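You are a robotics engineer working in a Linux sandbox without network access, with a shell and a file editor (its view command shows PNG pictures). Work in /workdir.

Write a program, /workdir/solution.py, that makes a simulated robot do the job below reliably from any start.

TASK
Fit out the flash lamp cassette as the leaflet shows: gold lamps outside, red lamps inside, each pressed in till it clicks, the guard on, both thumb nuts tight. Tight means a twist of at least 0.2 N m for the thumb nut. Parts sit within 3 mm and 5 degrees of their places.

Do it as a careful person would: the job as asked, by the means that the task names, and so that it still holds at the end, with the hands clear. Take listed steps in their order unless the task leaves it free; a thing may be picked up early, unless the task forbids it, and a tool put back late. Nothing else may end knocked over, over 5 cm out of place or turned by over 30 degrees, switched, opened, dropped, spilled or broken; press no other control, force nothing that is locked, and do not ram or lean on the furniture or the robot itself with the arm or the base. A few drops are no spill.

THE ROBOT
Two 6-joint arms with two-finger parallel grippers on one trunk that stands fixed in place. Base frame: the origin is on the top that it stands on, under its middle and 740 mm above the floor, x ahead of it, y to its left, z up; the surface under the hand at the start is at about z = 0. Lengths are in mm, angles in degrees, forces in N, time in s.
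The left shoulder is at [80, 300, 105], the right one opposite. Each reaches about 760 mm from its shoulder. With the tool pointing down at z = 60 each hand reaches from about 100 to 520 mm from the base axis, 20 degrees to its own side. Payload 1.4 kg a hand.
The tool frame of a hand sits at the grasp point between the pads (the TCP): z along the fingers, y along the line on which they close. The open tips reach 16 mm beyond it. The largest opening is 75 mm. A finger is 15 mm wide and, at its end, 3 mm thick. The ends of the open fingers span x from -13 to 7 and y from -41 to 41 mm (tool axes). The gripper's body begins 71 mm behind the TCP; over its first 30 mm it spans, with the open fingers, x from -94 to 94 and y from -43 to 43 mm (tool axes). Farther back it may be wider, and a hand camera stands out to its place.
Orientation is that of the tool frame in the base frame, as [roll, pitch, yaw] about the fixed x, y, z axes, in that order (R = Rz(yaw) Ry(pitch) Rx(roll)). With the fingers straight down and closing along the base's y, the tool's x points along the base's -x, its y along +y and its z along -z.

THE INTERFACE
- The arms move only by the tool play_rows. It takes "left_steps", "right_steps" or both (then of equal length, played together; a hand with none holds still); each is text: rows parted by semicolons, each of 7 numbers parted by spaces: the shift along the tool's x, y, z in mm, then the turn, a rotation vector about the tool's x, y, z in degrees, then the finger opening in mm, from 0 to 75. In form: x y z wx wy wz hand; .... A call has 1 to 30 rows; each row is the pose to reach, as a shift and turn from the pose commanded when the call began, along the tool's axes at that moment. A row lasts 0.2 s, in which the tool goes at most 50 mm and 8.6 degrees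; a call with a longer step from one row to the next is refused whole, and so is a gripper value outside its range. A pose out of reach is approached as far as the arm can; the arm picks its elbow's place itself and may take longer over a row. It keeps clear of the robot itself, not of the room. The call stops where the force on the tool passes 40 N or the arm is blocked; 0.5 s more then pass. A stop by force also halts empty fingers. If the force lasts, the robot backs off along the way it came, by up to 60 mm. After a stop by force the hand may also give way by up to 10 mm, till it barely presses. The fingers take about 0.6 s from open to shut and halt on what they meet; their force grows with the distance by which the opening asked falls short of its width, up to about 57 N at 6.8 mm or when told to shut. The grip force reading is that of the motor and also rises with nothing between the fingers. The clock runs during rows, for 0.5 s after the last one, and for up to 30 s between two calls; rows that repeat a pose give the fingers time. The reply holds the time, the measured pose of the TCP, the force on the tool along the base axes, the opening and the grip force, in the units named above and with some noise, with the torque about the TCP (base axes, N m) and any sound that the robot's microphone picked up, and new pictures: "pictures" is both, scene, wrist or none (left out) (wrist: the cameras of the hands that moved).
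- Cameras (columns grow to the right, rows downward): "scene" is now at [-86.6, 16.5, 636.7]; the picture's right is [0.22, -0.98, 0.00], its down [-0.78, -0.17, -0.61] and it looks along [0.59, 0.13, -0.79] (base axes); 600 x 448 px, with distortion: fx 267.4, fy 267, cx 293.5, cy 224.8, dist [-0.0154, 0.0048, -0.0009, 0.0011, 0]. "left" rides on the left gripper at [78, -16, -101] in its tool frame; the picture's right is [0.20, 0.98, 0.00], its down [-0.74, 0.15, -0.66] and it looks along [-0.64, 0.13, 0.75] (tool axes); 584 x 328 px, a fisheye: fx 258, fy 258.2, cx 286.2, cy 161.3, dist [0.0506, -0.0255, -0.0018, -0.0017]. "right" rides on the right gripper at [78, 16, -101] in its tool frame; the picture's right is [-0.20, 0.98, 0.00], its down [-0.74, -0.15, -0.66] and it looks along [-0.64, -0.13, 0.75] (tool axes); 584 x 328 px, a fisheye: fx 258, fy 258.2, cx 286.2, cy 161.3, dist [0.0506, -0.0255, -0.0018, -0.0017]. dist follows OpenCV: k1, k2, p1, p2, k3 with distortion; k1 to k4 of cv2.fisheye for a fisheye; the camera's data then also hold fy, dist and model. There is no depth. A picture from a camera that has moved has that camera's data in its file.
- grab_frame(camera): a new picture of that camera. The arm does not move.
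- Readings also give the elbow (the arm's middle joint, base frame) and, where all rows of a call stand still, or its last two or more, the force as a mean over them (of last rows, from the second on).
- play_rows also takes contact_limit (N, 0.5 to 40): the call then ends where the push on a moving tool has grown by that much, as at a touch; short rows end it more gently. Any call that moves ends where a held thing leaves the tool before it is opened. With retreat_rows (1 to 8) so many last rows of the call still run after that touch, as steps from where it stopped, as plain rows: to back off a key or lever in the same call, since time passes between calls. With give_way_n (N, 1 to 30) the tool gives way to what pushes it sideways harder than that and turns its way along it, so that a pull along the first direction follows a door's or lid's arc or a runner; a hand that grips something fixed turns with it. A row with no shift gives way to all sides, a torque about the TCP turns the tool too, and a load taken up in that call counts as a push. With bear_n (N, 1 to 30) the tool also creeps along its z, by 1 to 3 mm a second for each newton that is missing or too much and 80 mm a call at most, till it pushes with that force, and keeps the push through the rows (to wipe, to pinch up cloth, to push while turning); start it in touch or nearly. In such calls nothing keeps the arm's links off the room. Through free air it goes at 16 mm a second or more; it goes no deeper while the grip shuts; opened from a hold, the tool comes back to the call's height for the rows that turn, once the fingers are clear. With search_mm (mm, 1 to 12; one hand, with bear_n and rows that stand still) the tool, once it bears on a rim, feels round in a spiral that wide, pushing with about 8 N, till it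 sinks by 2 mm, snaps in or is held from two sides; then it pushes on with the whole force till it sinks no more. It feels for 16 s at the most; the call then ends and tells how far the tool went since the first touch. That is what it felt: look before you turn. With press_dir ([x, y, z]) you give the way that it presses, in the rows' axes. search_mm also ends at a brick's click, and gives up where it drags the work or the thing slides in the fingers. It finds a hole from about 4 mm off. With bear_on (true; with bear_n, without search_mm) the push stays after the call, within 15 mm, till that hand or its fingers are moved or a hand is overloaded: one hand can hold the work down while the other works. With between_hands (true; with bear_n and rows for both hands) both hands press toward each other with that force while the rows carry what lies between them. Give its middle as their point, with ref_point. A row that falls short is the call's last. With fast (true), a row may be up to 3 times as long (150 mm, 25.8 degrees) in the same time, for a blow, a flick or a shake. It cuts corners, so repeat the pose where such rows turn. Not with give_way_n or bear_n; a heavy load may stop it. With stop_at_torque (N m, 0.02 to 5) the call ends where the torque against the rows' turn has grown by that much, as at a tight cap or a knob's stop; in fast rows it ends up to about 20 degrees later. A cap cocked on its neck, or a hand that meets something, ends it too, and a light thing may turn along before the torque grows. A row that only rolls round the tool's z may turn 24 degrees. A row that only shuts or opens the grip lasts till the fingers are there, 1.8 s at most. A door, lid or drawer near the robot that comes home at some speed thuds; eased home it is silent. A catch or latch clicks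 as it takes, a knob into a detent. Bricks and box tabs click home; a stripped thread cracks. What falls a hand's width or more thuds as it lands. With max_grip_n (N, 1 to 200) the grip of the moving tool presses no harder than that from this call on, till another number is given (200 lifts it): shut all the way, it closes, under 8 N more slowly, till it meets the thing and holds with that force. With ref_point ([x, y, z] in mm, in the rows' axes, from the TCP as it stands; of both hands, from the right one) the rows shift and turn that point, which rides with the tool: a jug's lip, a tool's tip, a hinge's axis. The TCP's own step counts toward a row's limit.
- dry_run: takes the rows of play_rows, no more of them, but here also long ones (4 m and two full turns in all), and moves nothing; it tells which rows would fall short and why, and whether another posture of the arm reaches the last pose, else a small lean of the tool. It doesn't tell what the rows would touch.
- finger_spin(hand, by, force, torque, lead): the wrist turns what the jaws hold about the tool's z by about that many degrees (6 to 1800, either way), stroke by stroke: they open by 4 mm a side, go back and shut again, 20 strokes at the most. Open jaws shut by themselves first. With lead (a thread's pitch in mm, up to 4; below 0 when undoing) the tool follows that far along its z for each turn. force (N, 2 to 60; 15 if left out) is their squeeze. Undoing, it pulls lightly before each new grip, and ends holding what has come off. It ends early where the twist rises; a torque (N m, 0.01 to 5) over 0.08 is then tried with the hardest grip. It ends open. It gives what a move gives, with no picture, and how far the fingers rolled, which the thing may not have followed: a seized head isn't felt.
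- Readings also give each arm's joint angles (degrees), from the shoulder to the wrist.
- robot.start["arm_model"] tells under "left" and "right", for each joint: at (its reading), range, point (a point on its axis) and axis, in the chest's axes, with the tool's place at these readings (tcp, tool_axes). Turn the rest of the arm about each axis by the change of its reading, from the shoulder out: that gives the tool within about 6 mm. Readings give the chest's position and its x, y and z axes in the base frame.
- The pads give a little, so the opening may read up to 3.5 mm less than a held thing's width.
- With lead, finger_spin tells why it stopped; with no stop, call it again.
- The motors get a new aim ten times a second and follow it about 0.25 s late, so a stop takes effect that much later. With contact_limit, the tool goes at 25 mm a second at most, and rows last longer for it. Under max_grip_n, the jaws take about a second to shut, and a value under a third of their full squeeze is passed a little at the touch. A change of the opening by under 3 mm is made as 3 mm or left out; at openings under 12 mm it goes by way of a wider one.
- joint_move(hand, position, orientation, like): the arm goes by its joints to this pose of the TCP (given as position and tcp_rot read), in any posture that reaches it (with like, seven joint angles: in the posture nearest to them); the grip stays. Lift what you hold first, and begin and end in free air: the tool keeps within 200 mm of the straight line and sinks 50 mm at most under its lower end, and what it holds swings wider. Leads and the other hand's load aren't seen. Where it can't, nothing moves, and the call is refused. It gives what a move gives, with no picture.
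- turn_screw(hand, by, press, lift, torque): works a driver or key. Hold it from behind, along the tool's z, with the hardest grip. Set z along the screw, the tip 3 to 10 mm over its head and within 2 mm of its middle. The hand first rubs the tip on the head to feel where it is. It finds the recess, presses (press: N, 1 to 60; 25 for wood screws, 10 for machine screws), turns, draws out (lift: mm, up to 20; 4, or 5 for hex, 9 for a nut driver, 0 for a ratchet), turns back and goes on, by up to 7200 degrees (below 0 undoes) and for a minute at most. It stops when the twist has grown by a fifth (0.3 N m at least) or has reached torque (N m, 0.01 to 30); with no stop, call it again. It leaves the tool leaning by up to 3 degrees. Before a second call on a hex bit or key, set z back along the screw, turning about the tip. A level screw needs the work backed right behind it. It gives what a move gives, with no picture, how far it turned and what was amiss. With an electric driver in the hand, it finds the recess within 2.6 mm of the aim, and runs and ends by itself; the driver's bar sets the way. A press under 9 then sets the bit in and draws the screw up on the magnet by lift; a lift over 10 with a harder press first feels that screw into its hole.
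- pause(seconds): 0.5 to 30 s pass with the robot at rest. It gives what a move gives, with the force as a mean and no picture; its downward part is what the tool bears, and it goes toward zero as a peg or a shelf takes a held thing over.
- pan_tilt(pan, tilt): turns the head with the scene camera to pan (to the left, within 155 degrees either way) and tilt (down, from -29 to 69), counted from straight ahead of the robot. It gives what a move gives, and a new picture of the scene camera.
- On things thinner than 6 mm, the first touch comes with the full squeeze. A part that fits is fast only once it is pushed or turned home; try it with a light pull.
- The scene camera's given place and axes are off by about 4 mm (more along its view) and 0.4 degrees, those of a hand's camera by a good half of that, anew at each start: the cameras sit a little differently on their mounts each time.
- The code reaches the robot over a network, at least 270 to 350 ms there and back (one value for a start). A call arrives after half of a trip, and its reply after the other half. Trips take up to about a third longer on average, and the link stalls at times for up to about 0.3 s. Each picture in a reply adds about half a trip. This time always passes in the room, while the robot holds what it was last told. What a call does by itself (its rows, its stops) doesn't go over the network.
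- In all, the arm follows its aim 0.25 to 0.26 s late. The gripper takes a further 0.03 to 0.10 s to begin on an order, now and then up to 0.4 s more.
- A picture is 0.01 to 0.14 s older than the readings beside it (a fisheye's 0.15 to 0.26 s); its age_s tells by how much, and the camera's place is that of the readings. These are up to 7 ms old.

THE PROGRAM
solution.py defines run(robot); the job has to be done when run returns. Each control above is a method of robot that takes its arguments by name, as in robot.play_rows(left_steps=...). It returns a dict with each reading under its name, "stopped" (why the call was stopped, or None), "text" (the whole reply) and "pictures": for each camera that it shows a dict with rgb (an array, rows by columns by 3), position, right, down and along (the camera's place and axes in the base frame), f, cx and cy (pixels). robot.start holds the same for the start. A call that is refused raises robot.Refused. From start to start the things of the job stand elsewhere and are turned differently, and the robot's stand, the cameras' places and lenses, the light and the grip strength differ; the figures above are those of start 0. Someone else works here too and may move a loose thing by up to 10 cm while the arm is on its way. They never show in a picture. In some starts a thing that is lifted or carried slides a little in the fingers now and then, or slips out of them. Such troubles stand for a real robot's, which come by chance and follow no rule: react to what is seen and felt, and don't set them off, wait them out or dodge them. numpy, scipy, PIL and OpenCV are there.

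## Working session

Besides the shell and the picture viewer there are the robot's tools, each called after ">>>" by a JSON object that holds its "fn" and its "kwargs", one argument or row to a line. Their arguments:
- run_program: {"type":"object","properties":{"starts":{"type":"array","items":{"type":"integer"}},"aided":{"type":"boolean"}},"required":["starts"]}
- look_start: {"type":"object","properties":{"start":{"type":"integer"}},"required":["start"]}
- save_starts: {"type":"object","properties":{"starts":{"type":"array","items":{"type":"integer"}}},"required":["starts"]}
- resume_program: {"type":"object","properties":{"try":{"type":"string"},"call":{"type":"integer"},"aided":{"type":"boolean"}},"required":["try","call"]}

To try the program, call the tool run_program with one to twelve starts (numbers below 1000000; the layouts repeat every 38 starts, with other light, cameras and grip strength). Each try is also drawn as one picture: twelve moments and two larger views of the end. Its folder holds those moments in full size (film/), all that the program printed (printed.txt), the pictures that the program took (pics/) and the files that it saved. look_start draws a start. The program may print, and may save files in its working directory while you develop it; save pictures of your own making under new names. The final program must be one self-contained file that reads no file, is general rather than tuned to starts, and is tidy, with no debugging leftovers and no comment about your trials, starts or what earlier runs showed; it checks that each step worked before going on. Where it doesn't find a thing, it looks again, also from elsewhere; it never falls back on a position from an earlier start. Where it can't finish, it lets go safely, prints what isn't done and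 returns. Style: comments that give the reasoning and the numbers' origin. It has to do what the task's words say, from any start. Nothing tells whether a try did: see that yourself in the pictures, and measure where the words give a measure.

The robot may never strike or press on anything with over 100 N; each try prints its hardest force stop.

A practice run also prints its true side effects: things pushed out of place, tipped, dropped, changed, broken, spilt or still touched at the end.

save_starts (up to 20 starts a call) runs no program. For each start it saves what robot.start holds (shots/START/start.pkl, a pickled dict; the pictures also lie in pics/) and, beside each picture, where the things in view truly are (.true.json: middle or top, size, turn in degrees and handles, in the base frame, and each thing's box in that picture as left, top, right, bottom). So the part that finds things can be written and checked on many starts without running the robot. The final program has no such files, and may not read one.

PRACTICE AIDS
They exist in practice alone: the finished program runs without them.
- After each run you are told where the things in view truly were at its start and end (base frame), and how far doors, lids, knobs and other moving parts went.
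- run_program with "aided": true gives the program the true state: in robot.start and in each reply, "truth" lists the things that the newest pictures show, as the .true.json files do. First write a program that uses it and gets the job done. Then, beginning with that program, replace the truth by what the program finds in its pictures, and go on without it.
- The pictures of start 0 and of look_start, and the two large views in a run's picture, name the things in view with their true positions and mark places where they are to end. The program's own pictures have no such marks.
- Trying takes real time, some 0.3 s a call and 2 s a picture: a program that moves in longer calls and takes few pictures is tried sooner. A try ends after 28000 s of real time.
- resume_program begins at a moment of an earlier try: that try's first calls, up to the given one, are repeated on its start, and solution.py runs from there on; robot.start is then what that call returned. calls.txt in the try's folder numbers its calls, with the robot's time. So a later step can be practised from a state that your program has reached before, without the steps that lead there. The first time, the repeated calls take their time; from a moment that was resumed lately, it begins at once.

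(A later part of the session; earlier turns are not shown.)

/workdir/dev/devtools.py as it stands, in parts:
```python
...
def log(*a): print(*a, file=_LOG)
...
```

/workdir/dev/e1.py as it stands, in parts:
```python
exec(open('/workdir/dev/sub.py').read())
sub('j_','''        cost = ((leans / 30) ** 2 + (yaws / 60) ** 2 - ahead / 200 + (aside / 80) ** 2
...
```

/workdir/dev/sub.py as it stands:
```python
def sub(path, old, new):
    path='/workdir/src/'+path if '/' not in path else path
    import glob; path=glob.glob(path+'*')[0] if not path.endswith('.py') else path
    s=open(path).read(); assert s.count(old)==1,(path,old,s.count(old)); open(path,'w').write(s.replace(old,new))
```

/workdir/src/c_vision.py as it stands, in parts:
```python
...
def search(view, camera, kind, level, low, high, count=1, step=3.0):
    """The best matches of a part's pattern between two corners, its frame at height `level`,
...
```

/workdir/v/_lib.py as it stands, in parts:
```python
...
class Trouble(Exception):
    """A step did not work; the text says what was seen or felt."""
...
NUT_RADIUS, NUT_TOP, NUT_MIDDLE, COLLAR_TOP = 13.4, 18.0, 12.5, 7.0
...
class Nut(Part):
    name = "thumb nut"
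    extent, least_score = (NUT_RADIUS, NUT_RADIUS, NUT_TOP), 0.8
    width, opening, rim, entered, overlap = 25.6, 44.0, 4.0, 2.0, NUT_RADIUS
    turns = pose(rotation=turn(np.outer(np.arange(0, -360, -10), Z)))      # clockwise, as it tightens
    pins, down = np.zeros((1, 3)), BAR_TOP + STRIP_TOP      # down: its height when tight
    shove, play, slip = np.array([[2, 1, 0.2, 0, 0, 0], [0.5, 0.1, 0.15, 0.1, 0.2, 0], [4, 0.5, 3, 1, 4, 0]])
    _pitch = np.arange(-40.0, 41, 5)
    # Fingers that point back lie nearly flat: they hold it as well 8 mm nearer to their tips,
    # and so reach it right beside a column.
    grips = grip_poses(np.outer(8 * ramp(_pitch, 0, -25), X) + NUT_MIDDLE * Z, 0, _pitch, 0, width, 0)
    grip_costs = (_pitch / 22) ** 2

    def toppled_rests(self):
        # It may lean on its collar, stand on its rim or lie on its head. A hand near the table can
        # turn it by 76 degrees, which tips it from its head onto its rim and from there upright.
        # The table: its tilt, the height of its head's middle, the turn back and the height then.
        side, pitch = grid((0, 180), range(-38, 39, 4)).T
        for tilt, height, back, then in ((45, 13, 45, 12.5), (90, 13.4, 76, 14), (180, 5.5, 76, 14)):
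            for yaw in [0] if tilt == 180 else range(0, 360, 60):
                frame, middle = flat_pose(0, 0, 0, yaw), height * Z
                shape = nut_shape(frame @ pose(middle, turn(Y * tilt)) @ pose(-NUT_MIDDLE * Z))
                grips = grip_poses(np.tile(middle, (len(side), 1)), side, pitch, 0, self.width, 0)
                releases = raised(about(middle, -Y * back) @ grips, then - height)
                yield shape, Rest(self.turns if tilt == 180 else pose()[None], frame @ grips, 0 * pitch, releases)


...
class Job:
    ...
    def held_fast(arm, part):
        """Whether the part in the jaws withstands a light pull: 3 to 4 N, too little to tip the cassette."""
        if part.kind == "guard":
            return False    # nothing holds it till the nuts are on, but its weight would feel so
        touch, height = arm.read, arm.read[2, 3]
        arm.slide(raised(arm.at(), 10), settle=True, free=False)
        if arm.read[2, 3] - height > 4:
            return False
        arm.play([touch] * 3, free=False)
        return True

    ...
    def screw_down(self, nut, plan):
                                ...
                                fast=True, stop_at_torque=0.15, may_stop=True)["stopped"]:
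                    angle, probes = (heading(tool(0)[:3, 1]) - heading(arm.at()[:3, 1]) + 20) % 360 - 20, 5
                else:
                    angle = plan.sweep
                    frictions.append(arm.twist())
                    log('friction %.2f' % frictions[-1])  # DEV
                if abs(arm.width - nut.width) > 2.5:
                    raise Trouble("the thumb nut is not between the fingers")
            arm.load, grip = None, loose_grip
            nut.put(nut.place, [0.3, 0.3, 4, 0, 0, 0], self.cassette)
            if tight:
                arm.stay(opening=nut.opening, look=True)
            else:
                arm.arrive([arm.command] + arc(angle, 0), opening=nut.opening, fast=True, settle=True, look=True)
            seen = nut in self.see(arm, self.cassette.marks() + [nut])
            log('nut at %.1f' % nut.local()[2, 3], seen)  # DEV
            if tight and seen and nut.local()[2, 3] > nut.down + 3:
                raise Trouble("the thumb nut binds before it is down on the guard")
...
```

View /workdir/v/a.png

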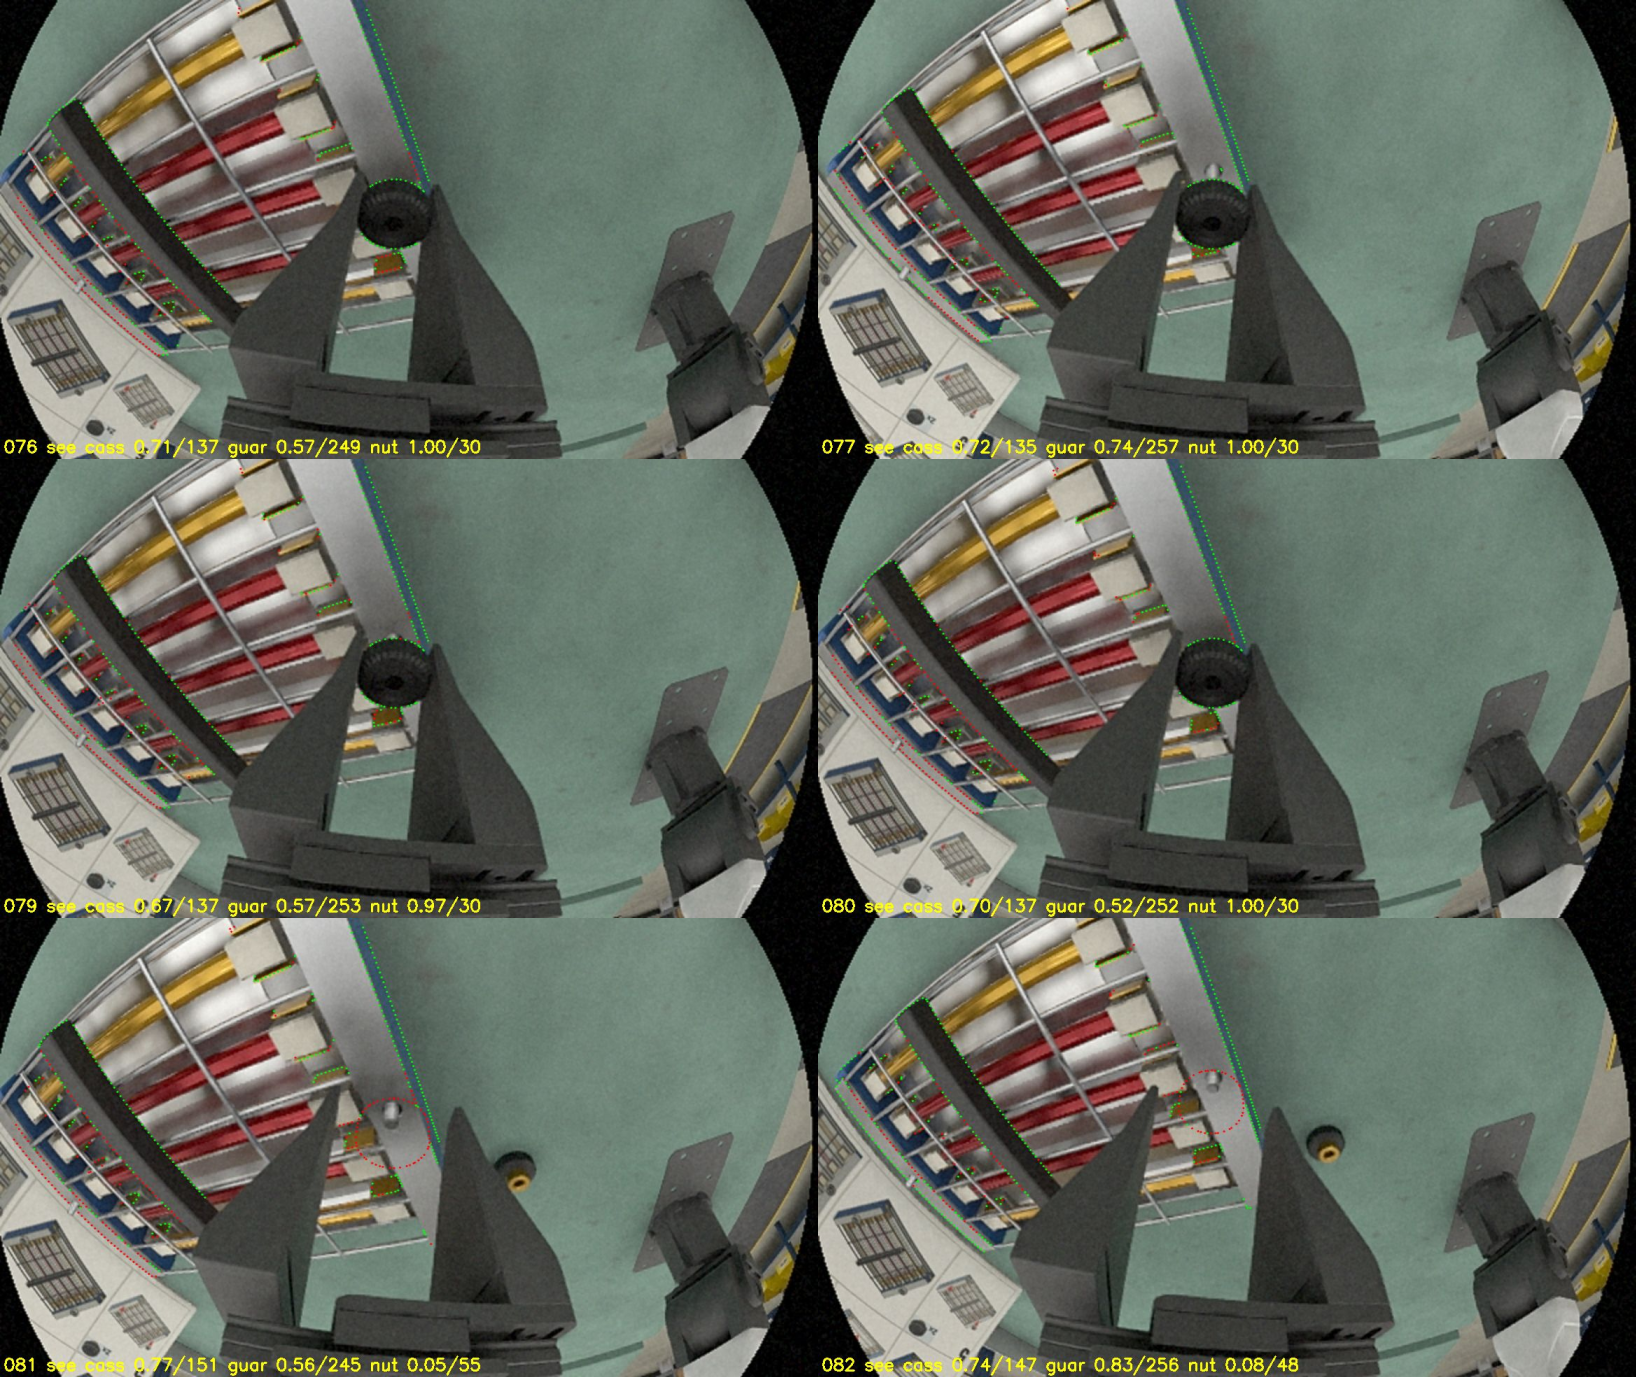

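```bash
cd /workdir && sed -n 345,365p runs/041_start219/log.txt | cut -c1-200; cat > dev/t76.py <<'E'
# nut grips: tips height, force, and error of the nut against the cassette at the first touch
import glob,re,sys,numpy as np
rows=[]
for d in sorted(sum([glob.glob('/workdir/runs/%s*'%a) for a in sys.argv[1:]],[])):
    L=open(d+'/log.txt').read().split('\n'); cur=None
    for i,l in enumerate(L):
        if l.startswith('PLAN nut') and 'home' in l: cur=dict(run=d.split('/')[-1],pitch=float(re.search(r"_pitch': (\S+)}",l)[1]),side=l.split()[2])
        elif cur and l.startswith('  tips at'): cur['tips']=float(l.split()[-1]); cur['F']=float(re.search(r'F \[(.*?)\]',L[i-1])[1].split()[2])
        elif cur and l.startswith('over') and '-2.' in l.split(']')[0][-5:]:
            m=re.search(r'nut in cass \[(.*?)\] tilt \d+ err \[(.*?)\]',L[i-1])
            if m and 'tips' in cur: rows.append((cur['run'],cur['side'],cur['pitch'],cur['tips'],cur['F'],float(m[1].split()[2]),*map(float,m[2].split())))
            cur=None
e=np.array([r[2:] for r in rows]); print(len(e),'z err mean %.2f std %.2f'%(e[:,6].mean(),e[:,6].std()),'first touch on top:',(e[:,3]>60.5).sum())
for r in rows:
    if abs(r[8])>1.25 or r[5]>60.5: print(r)
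print(np.corrcoef(e[:,[0,1,2,6]].T).round(2)[3])
E
python3 dev/t76.py 032 038 039 041
```

```text
PLAN nut left home cost 0.0 {'_pitch': 0.0} [373.1 218. ] -> [255.7  76.3] 190.0
  [ 498.2] l 13 [373.6 215.7  43.1] F [0.3 0.4 0.7] w 43.8 g 0 tw -0.00    
  pic 068 see nut 1.00/48 | nut [389 212   9]/-94/0 err [-16.1   6.2  -0. ]
  [ 502.1] l 14 [373.9 214.9  16. ] F [-1.1 -0.7  2.5] w 43.8 g 0 tw -0.02    
  [ 503.7] l  3 [372.4 214.9  15.6] F [-0.2  0.4  2.4] w 25.9 g 50 tw -0.02    
  tips at -1.0
  pic 069 see nut 1.00/14 | nut [388 212   9]/-94/0 err [-15.6   6.6  -0. ]
  [ 505.8] l  5 [371.1 217.5  39.1] F [-0.  -0.3 -1.9] w 25.9 g 50 tw 0.00    
  [ 507.6] l  5 [370.  216.3  91.7] F [-1.4  0.7 -1.3] w 25.9 g 50 tw -0.02    
  [ 510.3] l  9 [253.9  72.2 101.3] F [ 2.2 -2.1  1. ] w 25.9 g 50 tw -0.01    
  pic 070 see cass 0.61/132 guar 0.84/260 nut 0.94/31 |  guar in cass [-1.  1. 50.] tilt 0 err [ 1.2 -0.5  0. ] nut in cass [-126.    -2.2   94. ] tilt 0 err [ 0.9  1.8 -0.4]
  [ 513.9] l 12 [255.2  74.6  82.9] F [ 0.4 -1.5  1.1] w 25.9 g 49 tw -0.00    
  pic 071 see cass 0.62/143 guar 0.79/254 nut 1.00/30 |  guar in cass [-1.  1. 50.] tilt 0 err [ 1.1 -0.4 -0. ] nut in cass [-125.    -0.2   76. ] tilt 0 err [ 1.1  1.3 -0.9]
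over [ 0.  0. 16.] [ 1.5 -0.4 16.1] in hand [-1.   0.2  0.   0.1 -0.1 -0. ]
  [ 517.4] l 12 [252.5  73.1  73.9] F [ 0.   0.6 -0.2] w 25.9 g 50 tw 0.01    
  pic 072 see cass 0.76/127 guar 0.60/256 nut 1.00/30 |  guar in cass [-1.  1. 50.] tilt 0 err [ 1.1 -0.2 -0.1] nut in cass [-128.    -1.2   67. ] tilt 0 err [ 1.3  1.5 -0.8]
over [0. 0. 8.] [-0.6  1.6  7.2] in hand [-1.   0.2  0.   0.1 -0.  -0. ]
  [ 521.0] l 12 [255.2  73.8  74.9] F [-1.   1.4 -0.4] w 25.9 g 50 tw -0.02    
  pic 073 see cass 0.75/121 guar 0.62/256 nut 1.00/30 |  guar in cass [-1.  1. 50.] tilt 0 err [ 1.  -0.2 -0.1] nut in cass [-125.    -1.2   68. ] tilt 0 err [ 1.   2.1 -1. ]
over [0. 0. 8.] [ 1.2 -0.4  8. ] in hand [-1.   0.2 -0.   0.1  0.1 -0. ]
  [ 524.6] l 12 [254.   73.4  73.6] F [ 1.4 -0.6  0. ] w 25.9 g 50 tw -0.01    
96 z err mean -0.56 std 0.52 first touch on top: 2
('032_start26', 'left', 0.0, 0.6, 4.1, 59.0, 0.2, 0.6, -2.0)
('038_start196', 'left', 30.0, -1.3, 1.6, 59.0, -2.3, -1.5, -1.4)
('038_start196', 'left', 0.0, -0.7, 2.4, 59.0, -0.9, -1.6, -1.5)
('038_start200', 'left', 20.0, -0.1, 4.6, 59.0, -0.5, -1.3, -1.4)
('041_start215', 'left', 0.0, 0.7, 2.4, 63.0, -0.3, -0.7, -0.4)
('041_start218', 'left', 20.0, -0.9, 1.2, 59.0, 0.2, -1.0, -1.8)
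('041_start219', 'left', 0.0, -1.0, 2.4, 63.0, 1.5, 2.7, -1.9)
('041_start219', 'left', 20.0, -0.3, 2.2, 59.0, 2.0, 1.3, -1.8)
[-0.22  0.28  0.12  1.  ]
```

```bash
cd /workdir && cat src/j_plan.py src/d_linkage.py; grep -h "^PLAN nut.*home" runs/0{32,38,39,41}_*/log.txt | awk '{print $NF}' | sort -n | uniq -c
```

```text
# ---------------------------------------------------------------- planning

# A move of one part: the tool is at source @ grip when it takes it and at target @ grip when it
# lets go. The target is the part's seat if `home`, else a stop on the table. `sweep` is the
# angle of one stroke on a nut.
Plan = namedtuple("Plan", "cost arm grip source target home sweep")
NO_PLAN = Plan(np.inf, *[None] * 6)


class Planner:
    """Chooses arms, grips and ways. Costs are about 0 for the best and 1 for the barely possible."""

    HOVER = 25          # the last look before a grip is taken from this far back
    RELAY_COST = 1.5    # for laying a part down on the way and taking it anew

    def __init__(self, bench, arms):
        self.bench, self.arms = bench, arms
        self.shunned = []   # (arm, tool pose, cost) for the poses that have failed or been refused

    def shun(self, plan):
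        """Rather take the part in some other way next time."""
        self.shunned.append((plan.arm, plan.source @ plan.grip, 0.5))

    def strain(self, arm, tools, points, opening, part=None):
        """How awkward tool poses are for an arm: infinite where it cannot take them.
        If they hold a `part` on the table, the fingers need room beside it too."""
        room = arm.room(tools)
        strain, able = np.full(room.shape, np.inf), room > 2
        if not able.any():
            return strain
        corners = carry(tools[able], points)
        # A few mm too near to its own body is left for the controller to judge.
        clear = np.minimum(self.bench.clearance(corners).min(-1), arm.own_room(tools[able], opening) + 7)
        cost = np.where(clear > 3, ramp(room[able], 12, 2) ** 2 + ramp(clear, 25, 3) ** 2, np.inf)
        for other, tool, penalty in self.shunned:
            if other is arm:
                cost[length(carry(tools[able], arm.body) - carry(tool, arm.body)).max(-1) < 14] += penalty
        if part is not None:
            # Sightings may be false or some mm off, so a part's neighbours never rule a pose out.
            tips, backs = (carry(tools[able], points(opening)) for points in (finger_tips, finger_backs))
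            cost += 2 * ramp(self.bench.loose_clearance(np.concatenate([corners, tips], 1), part).min(-1), 12, -5)
            cost += 2 * ramp(self.bench.cassette.distance(np.concatenate([backs, tips], 1)).min(-1), 6, -3)
        strain[able] = cost
        return strain

    @staticmethod
    def varied(arm, tool, draws, leans, yaws):
        """A pose turned and leaned outward about its TCP, and drawn in toward the arm's column."""
        place = tool[:3, 3]
        out = unit((place - arm.linkage.foot) * (1, 1, 0))
        return (pose(np.outer(-draws, out)) @ about(place, np.outer(leans, np.cross(out, Z)))
                @ about(place, np.outer(yaws, Z)) @ tool)

    def near(self, arm, tool):
        """The pose nearest to this one that the arm takes with ease."""
        changes = grid(range(-120, 400, 10), range(-20, 50, 4), (-25, -10, 0, 10, 25))
        tools = self.varied(arm, tool, *changes.T)
        cost = length(changes * (1, 3, 3)) + 25 * self.strain(arm, tools, self.carried(arm), arm.width)
        if np.isinf(cost.min()):
            raise Trouble(f"the {arm.side} arm has no room near a pose that it needs")
        return tools[cost.argmin()]

    def lookout(self, arm, tool, back):
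        """A pose, as like this one as may be, from which the open hand's camera has the place of
        its TCP in full view: `back` beyond the fingers, and somewhat ahead or aside. None if there is none."""
        leans, yaws, ahead, aside = grid(range(-40, 50, 10), range(-120, 121, 15), (0, 40), range(-120, 121, 40)).T
        tools = self.varied(arm, tool, 0 * leans, leans, yaws) @ pose(np.column_stack([ahead, aside, 0 * ahead]))
        tools = backed(tools, back)
        cost = ((leans / 30) ** 2 + (yaws / 60) ** 2 - ahead / 200 + (aside / 80) ** 2
                + 2 * self.strain(arm, tools, np.concatenate([arm.body, finger_tips(75)]), 75))
        # The cassette should not stand in the line of sight.
        place, eyes = tool[:3, 3], carry(tools, np.array([MOUNTS[arm.side][:3]]))
        sight = place + np.linspace(0, 0.5, 11)[:, None] * (eyes - place)
        cost += 2 * ramp(self.bench.cassette.distance(sight).min(-1), 15, -15)
        return tools[cost.argmin()] if np.isfinite(cost.min()) else None

    @staticmethod
    def carried(arm):
        load = carry(arm.load.local(), arm.load.corners()) if arm.load else np.zeros((0, 3))
        return np.concatenate([arm.body, finger_tips(arm.width), load])

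    def route(self, arm, goal):
        """Postures that lead to a goal posture: straight, or drawn in to pass what is in the way."""
        first, last = (np.r_[angles[0], arm.cruise[1:5], angles[5]] for angles in (arm.angles, goal))
        routes, lacks = [[goal], [last, goal], [first, goal], [first, last, goal]], []
        for postures in routes:
            path = arm.joint_path(postures)
            corners = carry(arm.at(angles=path), self.carried(arm))
            clear = np.array([self.bench.clearance(corners).min(-1), arm.linkage.own_room(path, arm.width),
                              corners[..., 2].min(-1) - 20])        # loose parts are 20 mm high at the most
            # The way may be as tight as its ends are, but no tighter.
            lacks.append((clear[:, [0, -1]].min(1).clip(max=18) - clear.min(1)).max())
            if lacks[-1] < 2:
                break
        return routes[np.argmin(lacks)]

    def holds(self, arm, part, frames, grips, rise=0):
        """The strain of holding a part at these poses, by pose and grip, and of getting there:
        down by `rise`, or else along the fingers."""
        tools = frames[..., None, :, :] @ grips
        before = raised(tools, rise) if rise else backed(tools, self.HOVER)
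        return np.maximum(self.strain(arm, tools, arm.body, part.opening, None if rise else part),
                          self.strain(arm, before, arm.body, part.opening))

    def seatings(self, arm, part):
        """The cost of seating a part and the sweep of its strokes, by turn and grip."""
        strain = self.holds(arm, part, part.seat() @ part.turns, part.grips, part.rim + 20) + part.seat_costs
        if part.kind != "nut":
            return strain, np.zeros(strain.shape)
        # A nut takes six turns, so long strokes are worth a lot. Its `turns` are 10 degrees apart.
        steps = np.arange(5, 20)
        total = np.cumsum([np.roll(strain, -step, 0) for step in range(20)], 0)[steps]
        costs = (total + 19) / steps[:, None, None] - 1
        return costs.min(0), 10.0 * steps[costs.argmin(0)]

    def plan(self, part, relay=True, rather=None):
        """The best next move for a part that lies on the table. `rather` is an arm that is there already."""
        rest = part.rests[part.shape]
        takes = {arm: self.holds(arm, part, part.at() @ rest.turns, rest.grips) + 0.5 * (arm is not rather)
                 for arm in self.arms}
        seatings = {arm: self.seatings(arm, part) for arm in self.arms}
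        plans = [NO_PLAN]
        for arm, (seating, sweeps) in seatings.items() if part.upright and not part.askew else ():
            costs = takes[arm].min(0) + seating.min(0) + part.grip_costs
            grip = costs.argmin()
            source, target = takes[arm][:, grip].argmin(), seating[:, grip].argmin()
            plans.append(Plan(costs[grip], arm, part.grips[grip], part.at() @ part.turns[source],
                              part.seat() @ part.turns[target], True, sweeps[target, grip]))
        if relay and min(plan.cost for plan in plans) > self.RELAY_COST + 1:
            plans += self.relays(part, takes, seatings)
        return min(plans, key=lambda plan: plan.cost)

    def allowed_plan(self, part, arm):
        """The best plan, now that an arm is over the part. Only the controller knows just how far
        it keeps the arms from the robot's body, so it is asked: first with some mm to spare."""
        known = len(self.shunned)
        for spare in (5, 2, 0):
            del self.shunned[known:]
            for _ in range(20):
                plan = self.plan(part, rather=arm)
                if plan is NO_PLAN:
                    break
                take, leave = plan.source @ plan.grip, plan.target @ plan.grip
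                over = (raised if plan.home else backed)(leave, self.HOVER)
                stroke = part.turns[np.linspace(0, plan.sweep / 10, 1 + int(plan.sweep / 20)).astype(int)]
                if plan.arm is not arm or (self.allows(arm, backed(take, self.HOVER), take[None], spare)
                                           and self.allows(arm, over, plan.target @ stroke @ plan.grip, spare)):
                    return plan
        return NO_PLAN

    def allows(self, arm, first, tools, spare):
        """Whether the arm would travel to the first pose and go on to the others, even if these were
        `spare` nearer to its column. If not, the pose at fault is shunned."""
        way = arm.linkage.forward(arm.joint_path(self.route(arm, arm.angles_for(first)))[4::5])
        nearer = pose(spare * unit((arm.foot() - first[:3, 3]) * (1, 1, 0)))
        row = arm.first_short([*way, *map(arm.aim, nearer @ tools)])
        if row is not None:
            self.shunned.append((arm, tools[max(row - len(way), 0)], np.inf))
            log('  refused row', row, 'of', len(way), '+', len(tools), 'spare', spare, tools[0][:3, 3], arm.own_room(tools[:1], arm.width))  # DEV
        return row is None

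    def set_down(self, arm):
        """The tool pose that lays the part in hand on a free spot nearby, or else back where it lay."""
        part = arm.load
        frames = (self.bench.free_spots(part)[:, None] @ part.turns[::3 if part.kind == "nut" else 1]).reshape(-1, 4, 4)
        frames = np.concatenate([frames, [arm.plan.source]])
        costs = self.holds(arm, part, frames, arm.plan.grip[None])[:, 0] + apart(frames, arm.plan.source) / 300
        costs[-1] = 10
        return frames[costs.argmin()] @ arm.plan.grip

    def relays(self, part, takes, seatings):
        """For each arm, the best move to a stop on the table from which one of them can seat the part.
        A toppled part may also be moved just as it lies, to where one of them can right it."""
        spots = self.bench.free_spots(part)
        spots = spots[::len(spots) // 120 + 1]      # that many are choice enough
        if not len(spots):
            return []
        rest, frames = part.rests[part.shape], spots[:, None] @ part.turns
        detours = (apart(frames, part.at()) + apart(frames, part.seat())) / 2000 + self.RELAY_COST
        # Working back from the seat: what the rest of the way costs once it is held, by arm and grip.
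        ahead = {arm: seatings[arm][0].min(0) + part.grip_costs for arm in self.arms}
        plans = []
        for next_grips, releases in [(part.grips, rest.releases)] + [(rest.grips, rest.grips)] * (not part.upright):
            stops = {arm: self.holds(arm, part, frames, next_grips) for arm in self.arms}
            onward = np.min([stops[arm] + ahead[arm] for arm in self.arms], (0, 3))
            if next_grips is part.grips:
                onward = onward.min(1, keepdims=True)       # once upright, it can be taken at any of its turns
            for arm in self.arms:
                leaves = stops[arm] if releases is next_grips else self.holds(arm, part, frames, releases)
                # Laying a part down takes no exact grip, so the grip counts half.
                costs = leaves + (onward + detours)[..., None] + rest.costs / 2
                ahead[arm] = costs.min((0, 1))
                costs += takes[arm].min(0)
                spot, turned, grip = np.unravel_index(costs.argmin(), costs.shape)
                source = part.at() @ rest.turns[takes[arm][:, grip].argmin()]
                target = frames[spot, turned] @ releases[grip] @ inverse(rest.grips[grip])
                plans.append(Plan(costs.min(), arm, rest.grips[grip], source, target, False, 0))
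        return plans


# ---------------------------------------------------------------- an arm's geometry

class Linkage:
    """One arm as robot.start["arm_model"] gives it: base turn, three parallel pitch joints,
    wrist yaw and roll. (The model's third joint is locked.)"""

    JOINTS = [0, 1, 3, 4, 5, 6]
    SQUARE = np.array([0.0, 0, 90, 0, 90, 0])    # upper arm upright, all beyond it level
    # The controller keeps the hand off the arm's own foot and upper arm. To 5 mm, dry_run answers
    # as if it kept these balls off two slim boxes (half sizes). A ball is the tool's x, y, z and
    # a radius; on a finger, y counts from the inner face.
    HAND_BALLS = np.array([(88, -20, -138, 46), (71, -19, -119, 51), (-67, -4, -69, 85), (-43, 15, -163, 46)])
    FINGER_BALLS = np.array([(-3, 3, -22, 45), (-8, 14, -69, 48)])
    FOOT_BOX, UPPER_BOX = (8, 80, 57), (18, 5, 137)

    def __init__(self, start, side):
        model, chest = start["arm_model"][side], np.array(start["chest position"], float)
        self.limits, self.at, self.points, axes = (
            np.array(model[key], float)[self.JOINTS] for key in ("range", "at", "point", "axis"))
        self.limits[2, 0] = 28      # the elbow is straight at 14 degrees and hard to steer near that
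        self.points, self.axes = self.points + chest, unit(axes)
        self.tool = pose(model["tcp"] + chest, Rotation.from_matrix(np.array(model["tool_axes"]).T).as_matrix())
        # Restate the model in the square posture, where all axes lie along the base frame's.
        points, axes = self.joint_lines(self.SQUARE)
        tool = self.forward(self.SQUARE)
        self.at, self.points, self.axes = self.SQUARE, points, axes.round()
        self.tool = pose(tool[:3, 3], tool[:3, :3].round())
        self.senses = self.axes.sum(1)      # the two arms count some of their joints in opposite ways
        self.foot = points[0] * (1, 1, 0)
        self.points[:5, 1], self.points[4:, 2] = self.foot[1], points[3, 2]
        self.points[5], self.points[2, 0] = self.points[4], points[1, 0]
        self.shoulder, self.upper, self.fore, self.link = np.diff(
            [self.foot, *self.points[1:5]], axis=0)[:, ::2]
        self.hand = (self.tool[:3, 3] - self.points[4]) @ self.tool[:3, :3]

    def _motions(self, angles):
        motions = [np.eye(4)]
        for point, axis, angle in zip(self.points, self.axes, np.moveaxis(angles - self.at, -1, 0)):
            motions.append(motions[-1] @ about(point, np.multiply.outer(angle, axis)))
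        return motions

    def forward(self, angles):
        return self._motions(angles)[-1] @ self.tool

    def joint_lines(self, angles):
        motions = np.array(self._motions(angles)[:6])
        return (carry(motions, self.points[:, None])[:, 0],
                (motions[:, :3, :3] @ self.axes[..., None])[..., 0])

    def solve(self, tool):
        """Joint angles for tool poses, elbow up; not numbers where out of reach."""
        axes = tool[..., :3, :3]
        wrist = tool[..., :3, 3] - axes @ self.hand - self.foot
        out = unit(wrist * (1, 1, 0))
        fingers = axes[..., 2]
        swing = np.arcsin(np.clip((fingers * np.cross(Z, out)).sum(-1), -1, 1))
        dip = np.arctan2(-fingers[..., 2], (fingers * out).sum(-1))
        ahead = length(wrist[..., :2]) - self.link[0] * np.cos(dip) - self.shoulder[0]
        above = wrist[..., 2] + self.link[0] * np.sin(dip) - self.shoulder[1]
        span, upper, fore = np.hypot(ahead, above), length(self.upper), length(self.fore)
        with np.errstate(invalid="ignore"):
            shoulder = np.arctan2(ahead, above) - np.arccos((upper ** 2 + span ** 2 - fore ** 2) / (2 * upper * span))
            elbow = np.arccos((span ** 2 - upper ** 2 - fore ** 2) / (2 * upper * fore))
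        elbow = elbow + np.arctan2(self.fore[1], self.fore[0]) - np.pi / 2
        back = out * np.sin(dip)[..., None] + np.multiply.outer(np.cos(dip), Z)
        roll = np.arctan2((axes[..., 1] * back).sum(-1), -(axes[..., 0] * back).sum(-1))
        angles = np.stack([np.radians(heading(out)), shoulder, elbow, dip - shoulder - elbow, swing, roll], -1)
        return self.SQUARE + np.degrees(angles) * self.senses

    def room(self, angles):
        """Degrees left to the nearest joint limit."""
        return np.nan_to_num(np.minimum(angles - self.limits[:, 0], self.limits[:, 1] - angles).min(-1), nan=-99)

    def own_room(self, angles, opening):
        """Millimetres left between the hand and the arm's own foot and upper arm."""
        finger = self.FINGER_BALLS + (0, opening / 2, 0, 0)
        balls = np.concatenate([self.HAND_BALLS * (1, np.sign(self.foot[1]), 1, 1), finger, finger * (1, -1, 1, 1)])
        motions = self._motions(angles)
        centres = carry(motions[-1] @ self.tool, balls[:, :3])
        beyond = [np.abs(centres - self.foot) - self.FOOT_BOX,
                  np.abs(carry(inverse(motions[2]), centres) - self.points[1:3].mean(0)) - self.UPPER_BOX]
        return (length(np.maximum(beyond, 0)).min(0) - balls[:, 3]).min(-1)

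    def weight_torques(self, angles):
        """Rough torque of the links' weight about each joint in N m, to which the sag is proportional."""
        points, axes = self.joint_lines(angles)
        hand = carry(self.forward(angles), np.array([[-25, 0, -80]]))[0]
        masses = [(1, 1.4, points[1:3].mean(0)), (2, 1.0, points[2:4].mean(0)),
                  (3, 0.45, points[3:5].mean(0)), (4, 0.4, points[5]), (5, 0.75, hand)]
        return sum(np.where(np.arange(6) <= joint, (np.cross(at - points, -Z) * axes).sum(1), 0) * kg * 0.0098
                   for joint, kg, at in masses)
      2 70.0
      1 80.0
      2 90.0
      3 100.0
      5 110.0
      4 120.0
      1 130.0
      3 140.0
      1 150.0
      1 160.0
      2 170.0
     71 190.0
```

```bash
cd /workdir && python3 - <<'E'
exec(open('/workdir/dev/sub.py').read())
sub('k_', '''            arm.load, grip = None, loose_grip
''', '''            # It may only have been spinning on top of the stud, and would fall off if let go.
            if arm.load and not self.held_fast(arm, nut):
                raise Trouble("the thumb nut has not caught the thread")
            arm.load, grip = None, loose_grip
''')
sub('k_', '''        if arm.read[2, 3] - height > 4:
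''', '''        log('pull rise %.1f' % (arm.read[2, 3] - height))  # DEV
        if arm.read[2, 3] - height > 4:
''')
sub('h_', '25.6, 44.0, 4.0, 2.0, NUT_RADIUS', '25.6, 44.0, 4.0, 1.5, NUT_RADIUS')
E
grep -l "^PLAN nut.*home.* [789]0.0$" runs/0{32,38,39,41}_*/log.txt; cat dev/b.sh; bash dev/b.sh 022; cat dev/sm.py
```

```text
runs/032_start34/log.txt
runs/038_start196/log.txt
runs/038_start200/log.txt
runs/039_start203/log.txt
runs/041_start224/log.txt
# dev build: bash dev/b.sh [RUN to replay]
cd /workdir; (cat src/[a-y]_*.py dev/devtools.py; echo "REPLAY='$(ls -d /workdir/runs/${1:-001}* | head -1)/rec.pkl'") > solution.py
# summary of tries: python3 dev/sm.py 022
import glob,re,sys,numpy as np
for d in sorted(glob.glob('/workdir/runs/%s*'%sys.argv[1]),key=lambda d:(d.split('_')[0],int(d.split('start')[-1]))):
    L=open(d+'/log.txt').read().split('\n'); out=[]; tips=[]; sh=[]
    for i,l in enumerate(L):
        if l.startswith('PLAN'): w=l.split(); out.append('\n   %s%s%s'%(w[1][:2],w[2][0].upper(),'>' if w[3]=='RELAY' else '') if 0 else '%s%s%s(%s)'%(w[1][:2],w[2][0].upper(),'>' if w[3]=='RELAY' else '',w[5]))
        elif l.startswith('  tips'): tips.append(float(l.split()[-1]))
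        elif l.startswith('over') and re.match(r'over \[ *\S+ +\S+ +-',l):
            v=[float(a) for a in re.findall(r'\[([^\]]*)\]',l)[1].split()]; out.append('z'+'/'.join('%.0f'%a for a in v[2::3]))
        elif l.startswith('clicked'): w=l.split(); out.append('c%s@%s'%(w[1],w[3]))
        elif l.startswith('  refused'): out.append('x')
        elif l.startswith('TROUBLE'): out.append('!!['+l[8:]+']@%d'%i)
        elif l.startswith('STOPPED'): out.append(l)
        elif l.startswith('DONE'):
            if 'nut' in l: out.append('t'+[m for m in L[:i] if m.startswith('probe')][-1].split()[-1])
            out.append('|')
    print(d.split('/')[-1],'tips %.1f..%.1f'%(min(tips or [0]),max(tips or [0])),' '.join(out))
```

>>> {"fn": "run_program", "kwargs": {
  "starts": [234,238,241,262,226,227,228,229],
  "aided": true
}}

```text
start 234: the program ran to its end; ended at 1112 s after 382 calls; force stops 0; side effects: none; picture: runs/042_start234/film.png
truly, at the start (base frame, mm): lamp cassette middle [409.0, 8.0, 27.0], turned 175.0 degrees; lamp guard middle [327.0, 367.0, 10.0], turned 78.0 degrees; quartz lamp middle [140.0, -76.0, 9.0], turned -72.0 degrees; quartz lamp middle [217.0, -404.0, 9.0], turned 69.0 degrees; quartz lamp middle [328.0, -272.0, 9.0], turned -78.0 degrees; quartz lamp middle [571.0, -320.0, 9.0], turned -49.0 degrees; quartz lamp middle [468.0, -307.0, 9.0], turned -91.0 degrees; thumb nut middle [327.0, 165.0, 9.0], turned 67.0 degrees; thumb nut middle [168.0, 84.0, 9.0], turned 19.0 degrees; terminal block middle [666.0, 559.0, 12.0], turned 95.0 degrees; leaflet middle [685.0, 27.0, 133.0], turned -94.0 degrees; terminal block middle [666.0, -558.0, 12.0], turned 98.0 degrees; terminal block middle [718.0,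 -550.0, 12.0], turned 91.0 degrees; terminal block middle [719.0, 565.0, 12.0], turned 92.0 degrees; parts bin middle [719.0, 560.0, 38.0], turned -86.0 degrees; parts bin middle [719.0, -560.0, 38.0], turned -86.0 degrees
truly, at the end (base frame, mm): lamp cassette middle [408.0, 9.0, 27.0], turned 175.0 degrees; lamp guard middle [408.0, 9.0, 50.0], turned -5.0 degrees; quartz lamp middle [416.0, 84.0, 24.0], turned -5.0 degrees; quartz lamp middle [405.0, -29.0, 24.0], turned 175.0 degrees; quartz lamp middle [408.0, 9.0, 24.0], turned 175.0 degrees; quartz lamp middle [412.0, 46.0, 24.0], turned -5.0 degrees; quartz lamp middle [401.0, -67.0, 24.0], turned -6.0 degrees; thumb nut middle [284.0, 20.0, 53.0], turned 17.0 degrees; thumb nut middle [533.0, -3.0, 53.0], turned 11.0 degrees; terminal block middle [666.0, -558.0, 12.0], turned 98.0 degrees; terminal block middle [666.0, 559.0, 12.0], turned 95.0 degrees
Trying again: the red lamp has slipped out of the fingers.
Trying again: the gold lamp has slipped out of the fingers.
The cassette is fitted out.

start 238: the program ran to its end; ended at 1320 s after 445 calls; force stops 1, the hardest at 40 N; side effects: none; picture: runs/042_start238/film.png
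truly, at the start (base frame, mm): lamp cassette middle [365.0, 18.0, 27.0], turned -88.0 degrees; lamp guard middle [428.0, 371.0, 10.0], turned -90.0 degrees; quartz lamp middle [315.0, -324.0, 9.0], turned 77.0 degrees; quartz lamp middle [150.0, 67.0, 9.0], turned 85.0 degrees; quartz lamp middle [399.0, -282.0, 9.0], turned -94.0 degrees; quartz lamp middle [658.0, -238.0, 9.0], turned -150.0 degrees; quartz lamp middle [486.0, -278.0, 9.0], turned -114.0 degrees; thumb nut middle [197.0, 342.0, 9.0], turned 147.0 degrees; leaflet middle [674.0, 115.0, 133.0], turned -86.0 degrees; terminal block middle [666.0, -508.0, 12.0], turned 98.0 degrees; terminal block middle [718.0, -500.0, 12.0], turned 91.0 degrees; parts bin middle [719.0, -510.0, 38.0], turned -86.0 degrees; terminal block middle [770.0, -516.0, 12.0], turned 97.0 degrees
truly, at the end (base frame, mm): lamp cassette middle [365.0, 18.0, 27.0], turned -88.0 degrees; lamp guard middle [366.0, 17.0, 50.0], turned -88.0 degrees; quartz lamp middle [441.0, 20.0, 24.0], turned 92.0 degrees; quartz lamp middle [365.0, 18.0, 24.0], turned 91.0 degrees; quartz lamp middle [403.0, 19.0, 24.0], turned -88.0 degrees; quartz lamp middle [327.0, 17.0, 24.0], turned -89.0 degrees; quartz lamp middle [289.0, 16.0, 24.0], turned -88.0 degrees; thumb nut middle [362.0, 143.0, 53.0], turned 125.0 degrees; thumb nut middle [369.0, -107.0, 53.0], turned 174.0 degrees
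Trying again: the red lamp has slipped out of the fingers.
Trying again: the red lamp has slipped out of the fingers.
Trying again: the gold lamp has slipped out of the fingers.
Trying again: the left arm was stopped in row 5 (left hand): the force on the tool passed its limit at 40 N (the readings are from after the stop); the commanded pose is now the measured one.
The cassette is fitted out.

start 241: the program ran to its end; ended at 986 s after 324 calls; force stops 0; side effects: none; picture: runs/042_start241/film.png
truly, at the start (base frame, mm): lamp cassette middle [390.0, -11.0, 27.0], turned -171.0 degrees; lamp guard middle [428.0, 286.0, 10.0], turned -88.0 degrees; quartz lamp middle [169.0, -51.0, 9.0], turned -67.0 degrees; quartz lamp middle [191.0, -305.0, 9.0], turned 113.0 degrees; quartz lamp middle [351.0, -279.0, 9.0], turned 96.0 degrees; quartz lamp middle [564.0, -353.0, 9.0], turned 132.0 degrees; quartz lamp middle [461.0, -339.0, 9.0], turned -90.0 degrees; thumb nut middle [252.0, 144.0, 9.0], turned 179.0 degrees; thumb nut middle [196.0, 224.0, 9.0], turned -177.0 degrees; terminal block middle [666.0, 559.0, 12.0], turned 95.0 degrees; terminal block middle [666.0, -558.0, 12.0], turned 98.0 degrees; leaflet middle [699.0, -19.0, 133.0], turned -97.0 degrees; terminal block middle [718.0, -550.0, 12.0], turned 91.0 degrees; terminal block middle [719.0, 565.0, 12.0], turned 92.0 degrees; parts bin middle [719.0, 560.0, 38.0], turned -86.0 degrees; parts bin middle [719.0, -560.0, 38.0], turned -86.0 degrees
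truly, at the end (base frame, mm): lamp cassette middle [390.0, -11.0, 27.0], turned -171.0 degrees; lamp guard middle [390.0, -11.0, 50.0], turned -171.0 degrees; quartz lamp middle [401.0, -86.0, 24.0], turned -171.0 degrees; quartz lamp middle [390.0, -11.0, 24.0], turned -172.0 degrees; quartz lamp middle [396.0, -48.0, 24.0], turned 9.0 degrees; quartz lamp middle [384.0, 27.0, 24.0], turned -171.0 degrees; quartz lamp middle [379.0, 64.0, 24.0], turned -171.0 degrees; thumb nut middle [266.0, -30.0, 53.0], turned -157.0 degrees; thumb nut middle [514.0, 8.0, 53.0], turned -123.0 degrees
Trying again: the guard has slipped out of the fingers.
The cassette is fitted out.

start 262: the program ran to its end; ended at 951 s after 310 calls; force stops 0; side effects: none; picture: runs/042_start262/film.png
truly, at the start (base frame, mm): lamp cassette middle [413.0, -26.0, 27.0], turned 4.0 degrees; lamp guard middle [357.0, 365.0, 10.0], turned 70.0 degrees; quartz lamp middle [269.0, -333.0, 9.0], turned -94.0 degrees; quartz lamp middle [137.0, -49.0, 9.0], turned 80.0 degrees; quartz lamp middle [360.0, -315.0, 9.0], turned -69.0 degrees; quartz lamp middle [573.0, -364.0, 9.0], turned -48.0 degrees; quartz lamp middle [445.0, -306.0, 9.0], turned -87.0 degrees; thumb nut middle [443.0, 167.0, 9.0], turned 9.0 degrees; thumb nut middle [180.0, 210.0, 9.0], turned -138.0 degrees; terminal block middle [666.0, -558.0, 12.0], turned 98.0 degrees; terminal block middle [666.0, 559.0, 12.0], turned 95.0 degrees; leaflet middle [680.0, -8.0, 133.0], turned -87.0 degrees; terminal block middle [718.0, -550.0, 12.0], turned 91.0 degrees; parts bin middle [719.0, -560.0, 38.0], turned -86.0 degrees; terminal block middle [719.0, 565.0, 12.0], turned 92.0 degrees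; parts bin middle [719.0, 560.0, 38.0], turned -86.0 degrees
truly, at the end (base frame, mm): lamp cassette middle [413.0, -26.0, 27.0], turned 4.0 degrees; lamp guard middle [413.0, -27.0, 50.0], turned 4.0 degrees; quartz lamp middle [418.0, -102.0, 24.0], turned -176.0 degrees; quartz lamp middle [413.0, -26.0, 24.0], turned 4.0 degrees; quartz lamp middle [415.0, -64.0, 24.0], turned 4.0 degrees; quartz lamp middle [410.0, 11.0, 24.0], turned 4.0 degrees; quartz lamp middle [407.0, 49.0, 24.0], turned -176.0 degrees; thumb nut middle [537.0, -18.0, 53.0], turned 21.0 degrees; thumb nut middle [288.0, -35.0, 53.0], turned -151.0 degrees; terminal block middle [666.0, -558.0, 12.0], turned 98.0 degrees
The cassette is fitted out.

start 226: the program ran to its end; ended at 907 s after 306 calls; force stops 0; side effects: none; picture: runs/042_start226/film.png
truly, at the start (base frame, mm): lamp cassette middle [398.0, 82.0, 27.0], turned -96.0 degrees; lamp guard middle [404.0, 409.0, 10.0], turned -98.0 degrees; quartz lamp middle [232.0, -169.0, 9.0], turned -93.0 degrees; quartz lamp middle [155.0, -116.0, 9.0], turned 97.0 degrees; quartz lamp middle [292.0, -224.0, 9.0], turned -85.0 degrees; quartz lamp middle [518.0, -273.0, 9.0], turned -94.0 degrees; quartz lamp middle [406.0, -208.0, 9.0], turned -81.0 degrees; thumb nut middle [244.0, 314.0, 9.0], turned -43.0 degrees; thumb nut middle [245.0, 5.0, 9.0], turned -68.0 degrees; parts bin middle [669.0, -460.0, 38.0], turned -86.0 degrees; leaflet middle [668.0, 15.0, 133.0], turned -92.0 degrees; terminal block middle [616.0, 659.0, 12.0], turned 95.0 degrees
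truly, at the end (base frame, mm): lamp cassette middle [398.0, 82.0, 27.0], turned -96.0 degrees; lamp guard middle [398.0, 80.0, 50.0], turned -96.0 degrees; quartz lamp middle [473.0, 73.0, 24.0], turned -96.0 degrees; quartz lamp middle [398.0, 82.0, 24.0], turned 84.0 degrees; quartz lamp middle [435.0, 77.0, 24.0], turned -96.0 degrees; quartz lamp middle [360.0, 86.0, 24.0], turned -96.0 degrees; quartz lamp middle [322.0, 90.0, 24.0], turned -96.0 degrees; thumb nut middle [411.0, 206.0, 53.0], turned 47.0 degrees; thumb nut middle [384.0, -43.0, 53.0], turned -123.0 degrees; terminal block middle [616.0, -458.0, 12.0], turned 98.0 degrees; terminal block middle [616.0, 659.0, 12.0], turned 95.0 degrees
Trying again: the gold lamp has slipped out of the fingers.
The cassette is fitted out.

start 227: the program ran to its end; ended at 1035 s after 371 calls; force stops 0; side effects: none; picture: runs/042_start227/film.png
truly, at the start (base frame, mm): lamp cassette middle [341.0, 115.0, 27.0], turned 50.0 degrees; lamp guard middle [398.0, 526.0, 10.0], turned -50.0 degrees; quartz lamp middle [333.0, -270.0, 9.0], turned 86.0 degrees; quartz lamp middle [235.0, -298.0, 9.0], turned -70.0 degrees; quartz lamp middle [381.0, -181.0, 9.0], turned -88.0 degrees; quartz lamp middle [615.0, -290.0, 9.0], turned -130.0 degrees; quartz lamp middle [480.0, -245.0, 9.0], turned -86.0 degrees; thumb nut middle [108.0, 411.0, 9.0], turned -104.0 degrees; thumb nut middle [206.0, 435.0, 9.0], turned -167.0 degrees; parts bin middle [719.0, -460.0, 38.0], turned -86.0 degrees
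truly, at the end (base frame, mm): lamp cassette middle [341.0, 115.0, 27.0], turned 50.0 degrees; lamp guard middle [340.0, 115.0, 50.0], turned -130.0 degrees; quartz lamp middle [399.0, 66.0, 24.0], turned 50.0 degrees; quartz lamp middle [341.0, 115.0, 24.0], turned 50.0 degrees; quartz lamp middle [370.0, 91.0, 24.0], turned -130.0 degrees; quartz lamp middle [311.0, 139.0, 24.0], turned -130.0 degrees; quartz lamp middle [282.0, 164.0, 24.0], turned -130.0 degrees; thumb nut middle [421.0, 211.0, 53.0], turned 89.0 degrees; thumb nut middle [260.0, 19.0, 53.0], turned -137.0 degrees
Trying again: the red lamp has slipped out of the fingers.
Trying again: the guard has slipped out of the fingers.
Trying again: the guard has slipped out of the fingers.
Trying again: the guard has slipped out of the fingers.
The cassette is fitted out.

start 228: the program ran to its end; ended at 838 s after 280 calls; force stops 0; side effects: none; picture: runs/042_start228/film.png
truly, at the start (base frame, mm): lamp cassette middle [381.0, 232.0, 27.0], turned -83.0 degrees; lamp guard middle [195.0, 559.0, 10.0], turned 97.0 degrees; quartz lamp middle [164.0, -115.0, 9.0], turned -73.0 degrees; quartz lamp middle [306.0, -58.0, 9.0], turned -70.0 degrees; quartz lamp middle [397.0, -138.0, 9.0], turned -95.0 degrees; quartz lamp middle [661.0, -139.0, 9.0], turned -156.0 degrees; quartz lamp middle [460.0, -100.0, 9.0], turned -84.0 degrees; thumb nut middle [161.0, 306.0, 9.0], turned 121.0 degrees; thumb nut middle [553.0, 338.0, 9.0], turned -149.0 degrees; terminal block middle [666.0, -358.0, 12.0], turned 98.0 degrees; leaflet middle [697.0, 173.0, 133.0], turned -92.0 degrees; terminal block middle [718.0, -350.0, 12.0], turned 91.0 degrees; parts bin middle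 [719.0, -360.0, 38.0], turned -86.0 degrees; terminal block middle [770.0, -366.0, 12.0], turned 97.0 degrees
truly, at the end (base frame, mm): lamp cassette middle [381.0, 232.0, 27.0], turned -83.0 degrees; lamp guard middle [382.0, 232.0, 50.0], turned 97.0 degrees; quartz lamp middle [457.0, 242.0, 24.0], turned -83.0 degrees; quartz lamp middle [381.0, 232.0, 24.0], turned -83.0 degrees; quartz lamp middle [419.0, 237.0, 24.0], turned -83.0 degrees; quartz lamp middle [344.0, 228.0, 24.0], turned -83.0 degrees; quartz lamp middle [306.0, 223.0, 24.0], turned -83.0 degrees; thumb nut middle [366.0, 356.0, 53.0], turned 152.0 degrees; thumb nut middle [397.0, 108.0, 53.0], turned -102.0 degrees
The cassette is fitted out.

start 229: the program ran to its end; ended at 802 s after 267 calls; force stops 0; side effects: none; picture: runs/042_start229/film.png
truly, at the start (base frame, mm): lamp cassette middle [401.0, 215.0, 27.0], turned -93.0 degrees; lamp guard middle [426.0, 592.0, 10.0], turned 164.0 degrees; quartz lamp middle [298.0, -230.0, 9.0], turned -110.0 degrees; quartz lamp middle [176.0, 46.0, 9.0], turned 94.0 degrees; quartz lamp middle [380.0, -115.0, 9.0], turned -89.0 degrees; quartz lamp middle [557.0, 163.0, 9.0], turned 91.0 degrees; quartz lamp middle [472.0, -88.0, 9.0], turned -121.0 degrees; thumb nut middle [310.0, 398.0, 9.0], turned 104.0 degrees; thumb nut middle [228.0, 288.0, 9.0], turned 106.0 degrees; terminal block middle [666.0, -358.0, 12.0], turned 98.0 degrees; terminal block middle [718.0, -350.0, 12.0], turned 91.0 degrees; leaflet middle [704.0, 120.0, 133.0], turned -96.0 degrees; parts bin middle [719.0, -360.0, 38.0], turned -86.0 degrees; terminal block middle [770.0, -366.0, 12.0], turned 97.0 degrees
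truly, at the end (base frame, mm): lamp cassette middle [401.0, 215.0, 27.0], turned -94.0 degrees; lamp guard middle [402.0, 214.0, 50.0], turned 86.0 degrees; quartz lamp middle [477.0, 210.0, 24.0], turned -94.0 degrees; quartz lamp middle [401.0, 215.0, 24.0], turned 86.0 degrees; quartz lamp middle [439.0, 213.0, 24.0], turned -94.0 degrees; quartz lamp middle [363.0, 218.0, 24.0], turned 86.0 degrees; quartz lamp middle [326.0, 220.0, 24.0], turned -94.0 degrees; thumb nut middle [410.0, 340.0, 53.0], turned -129.0 degrees; thumb nut middle [393.0, 91.0, 53.0], turned -155.0 degrees
The cassette is fitted out.
```

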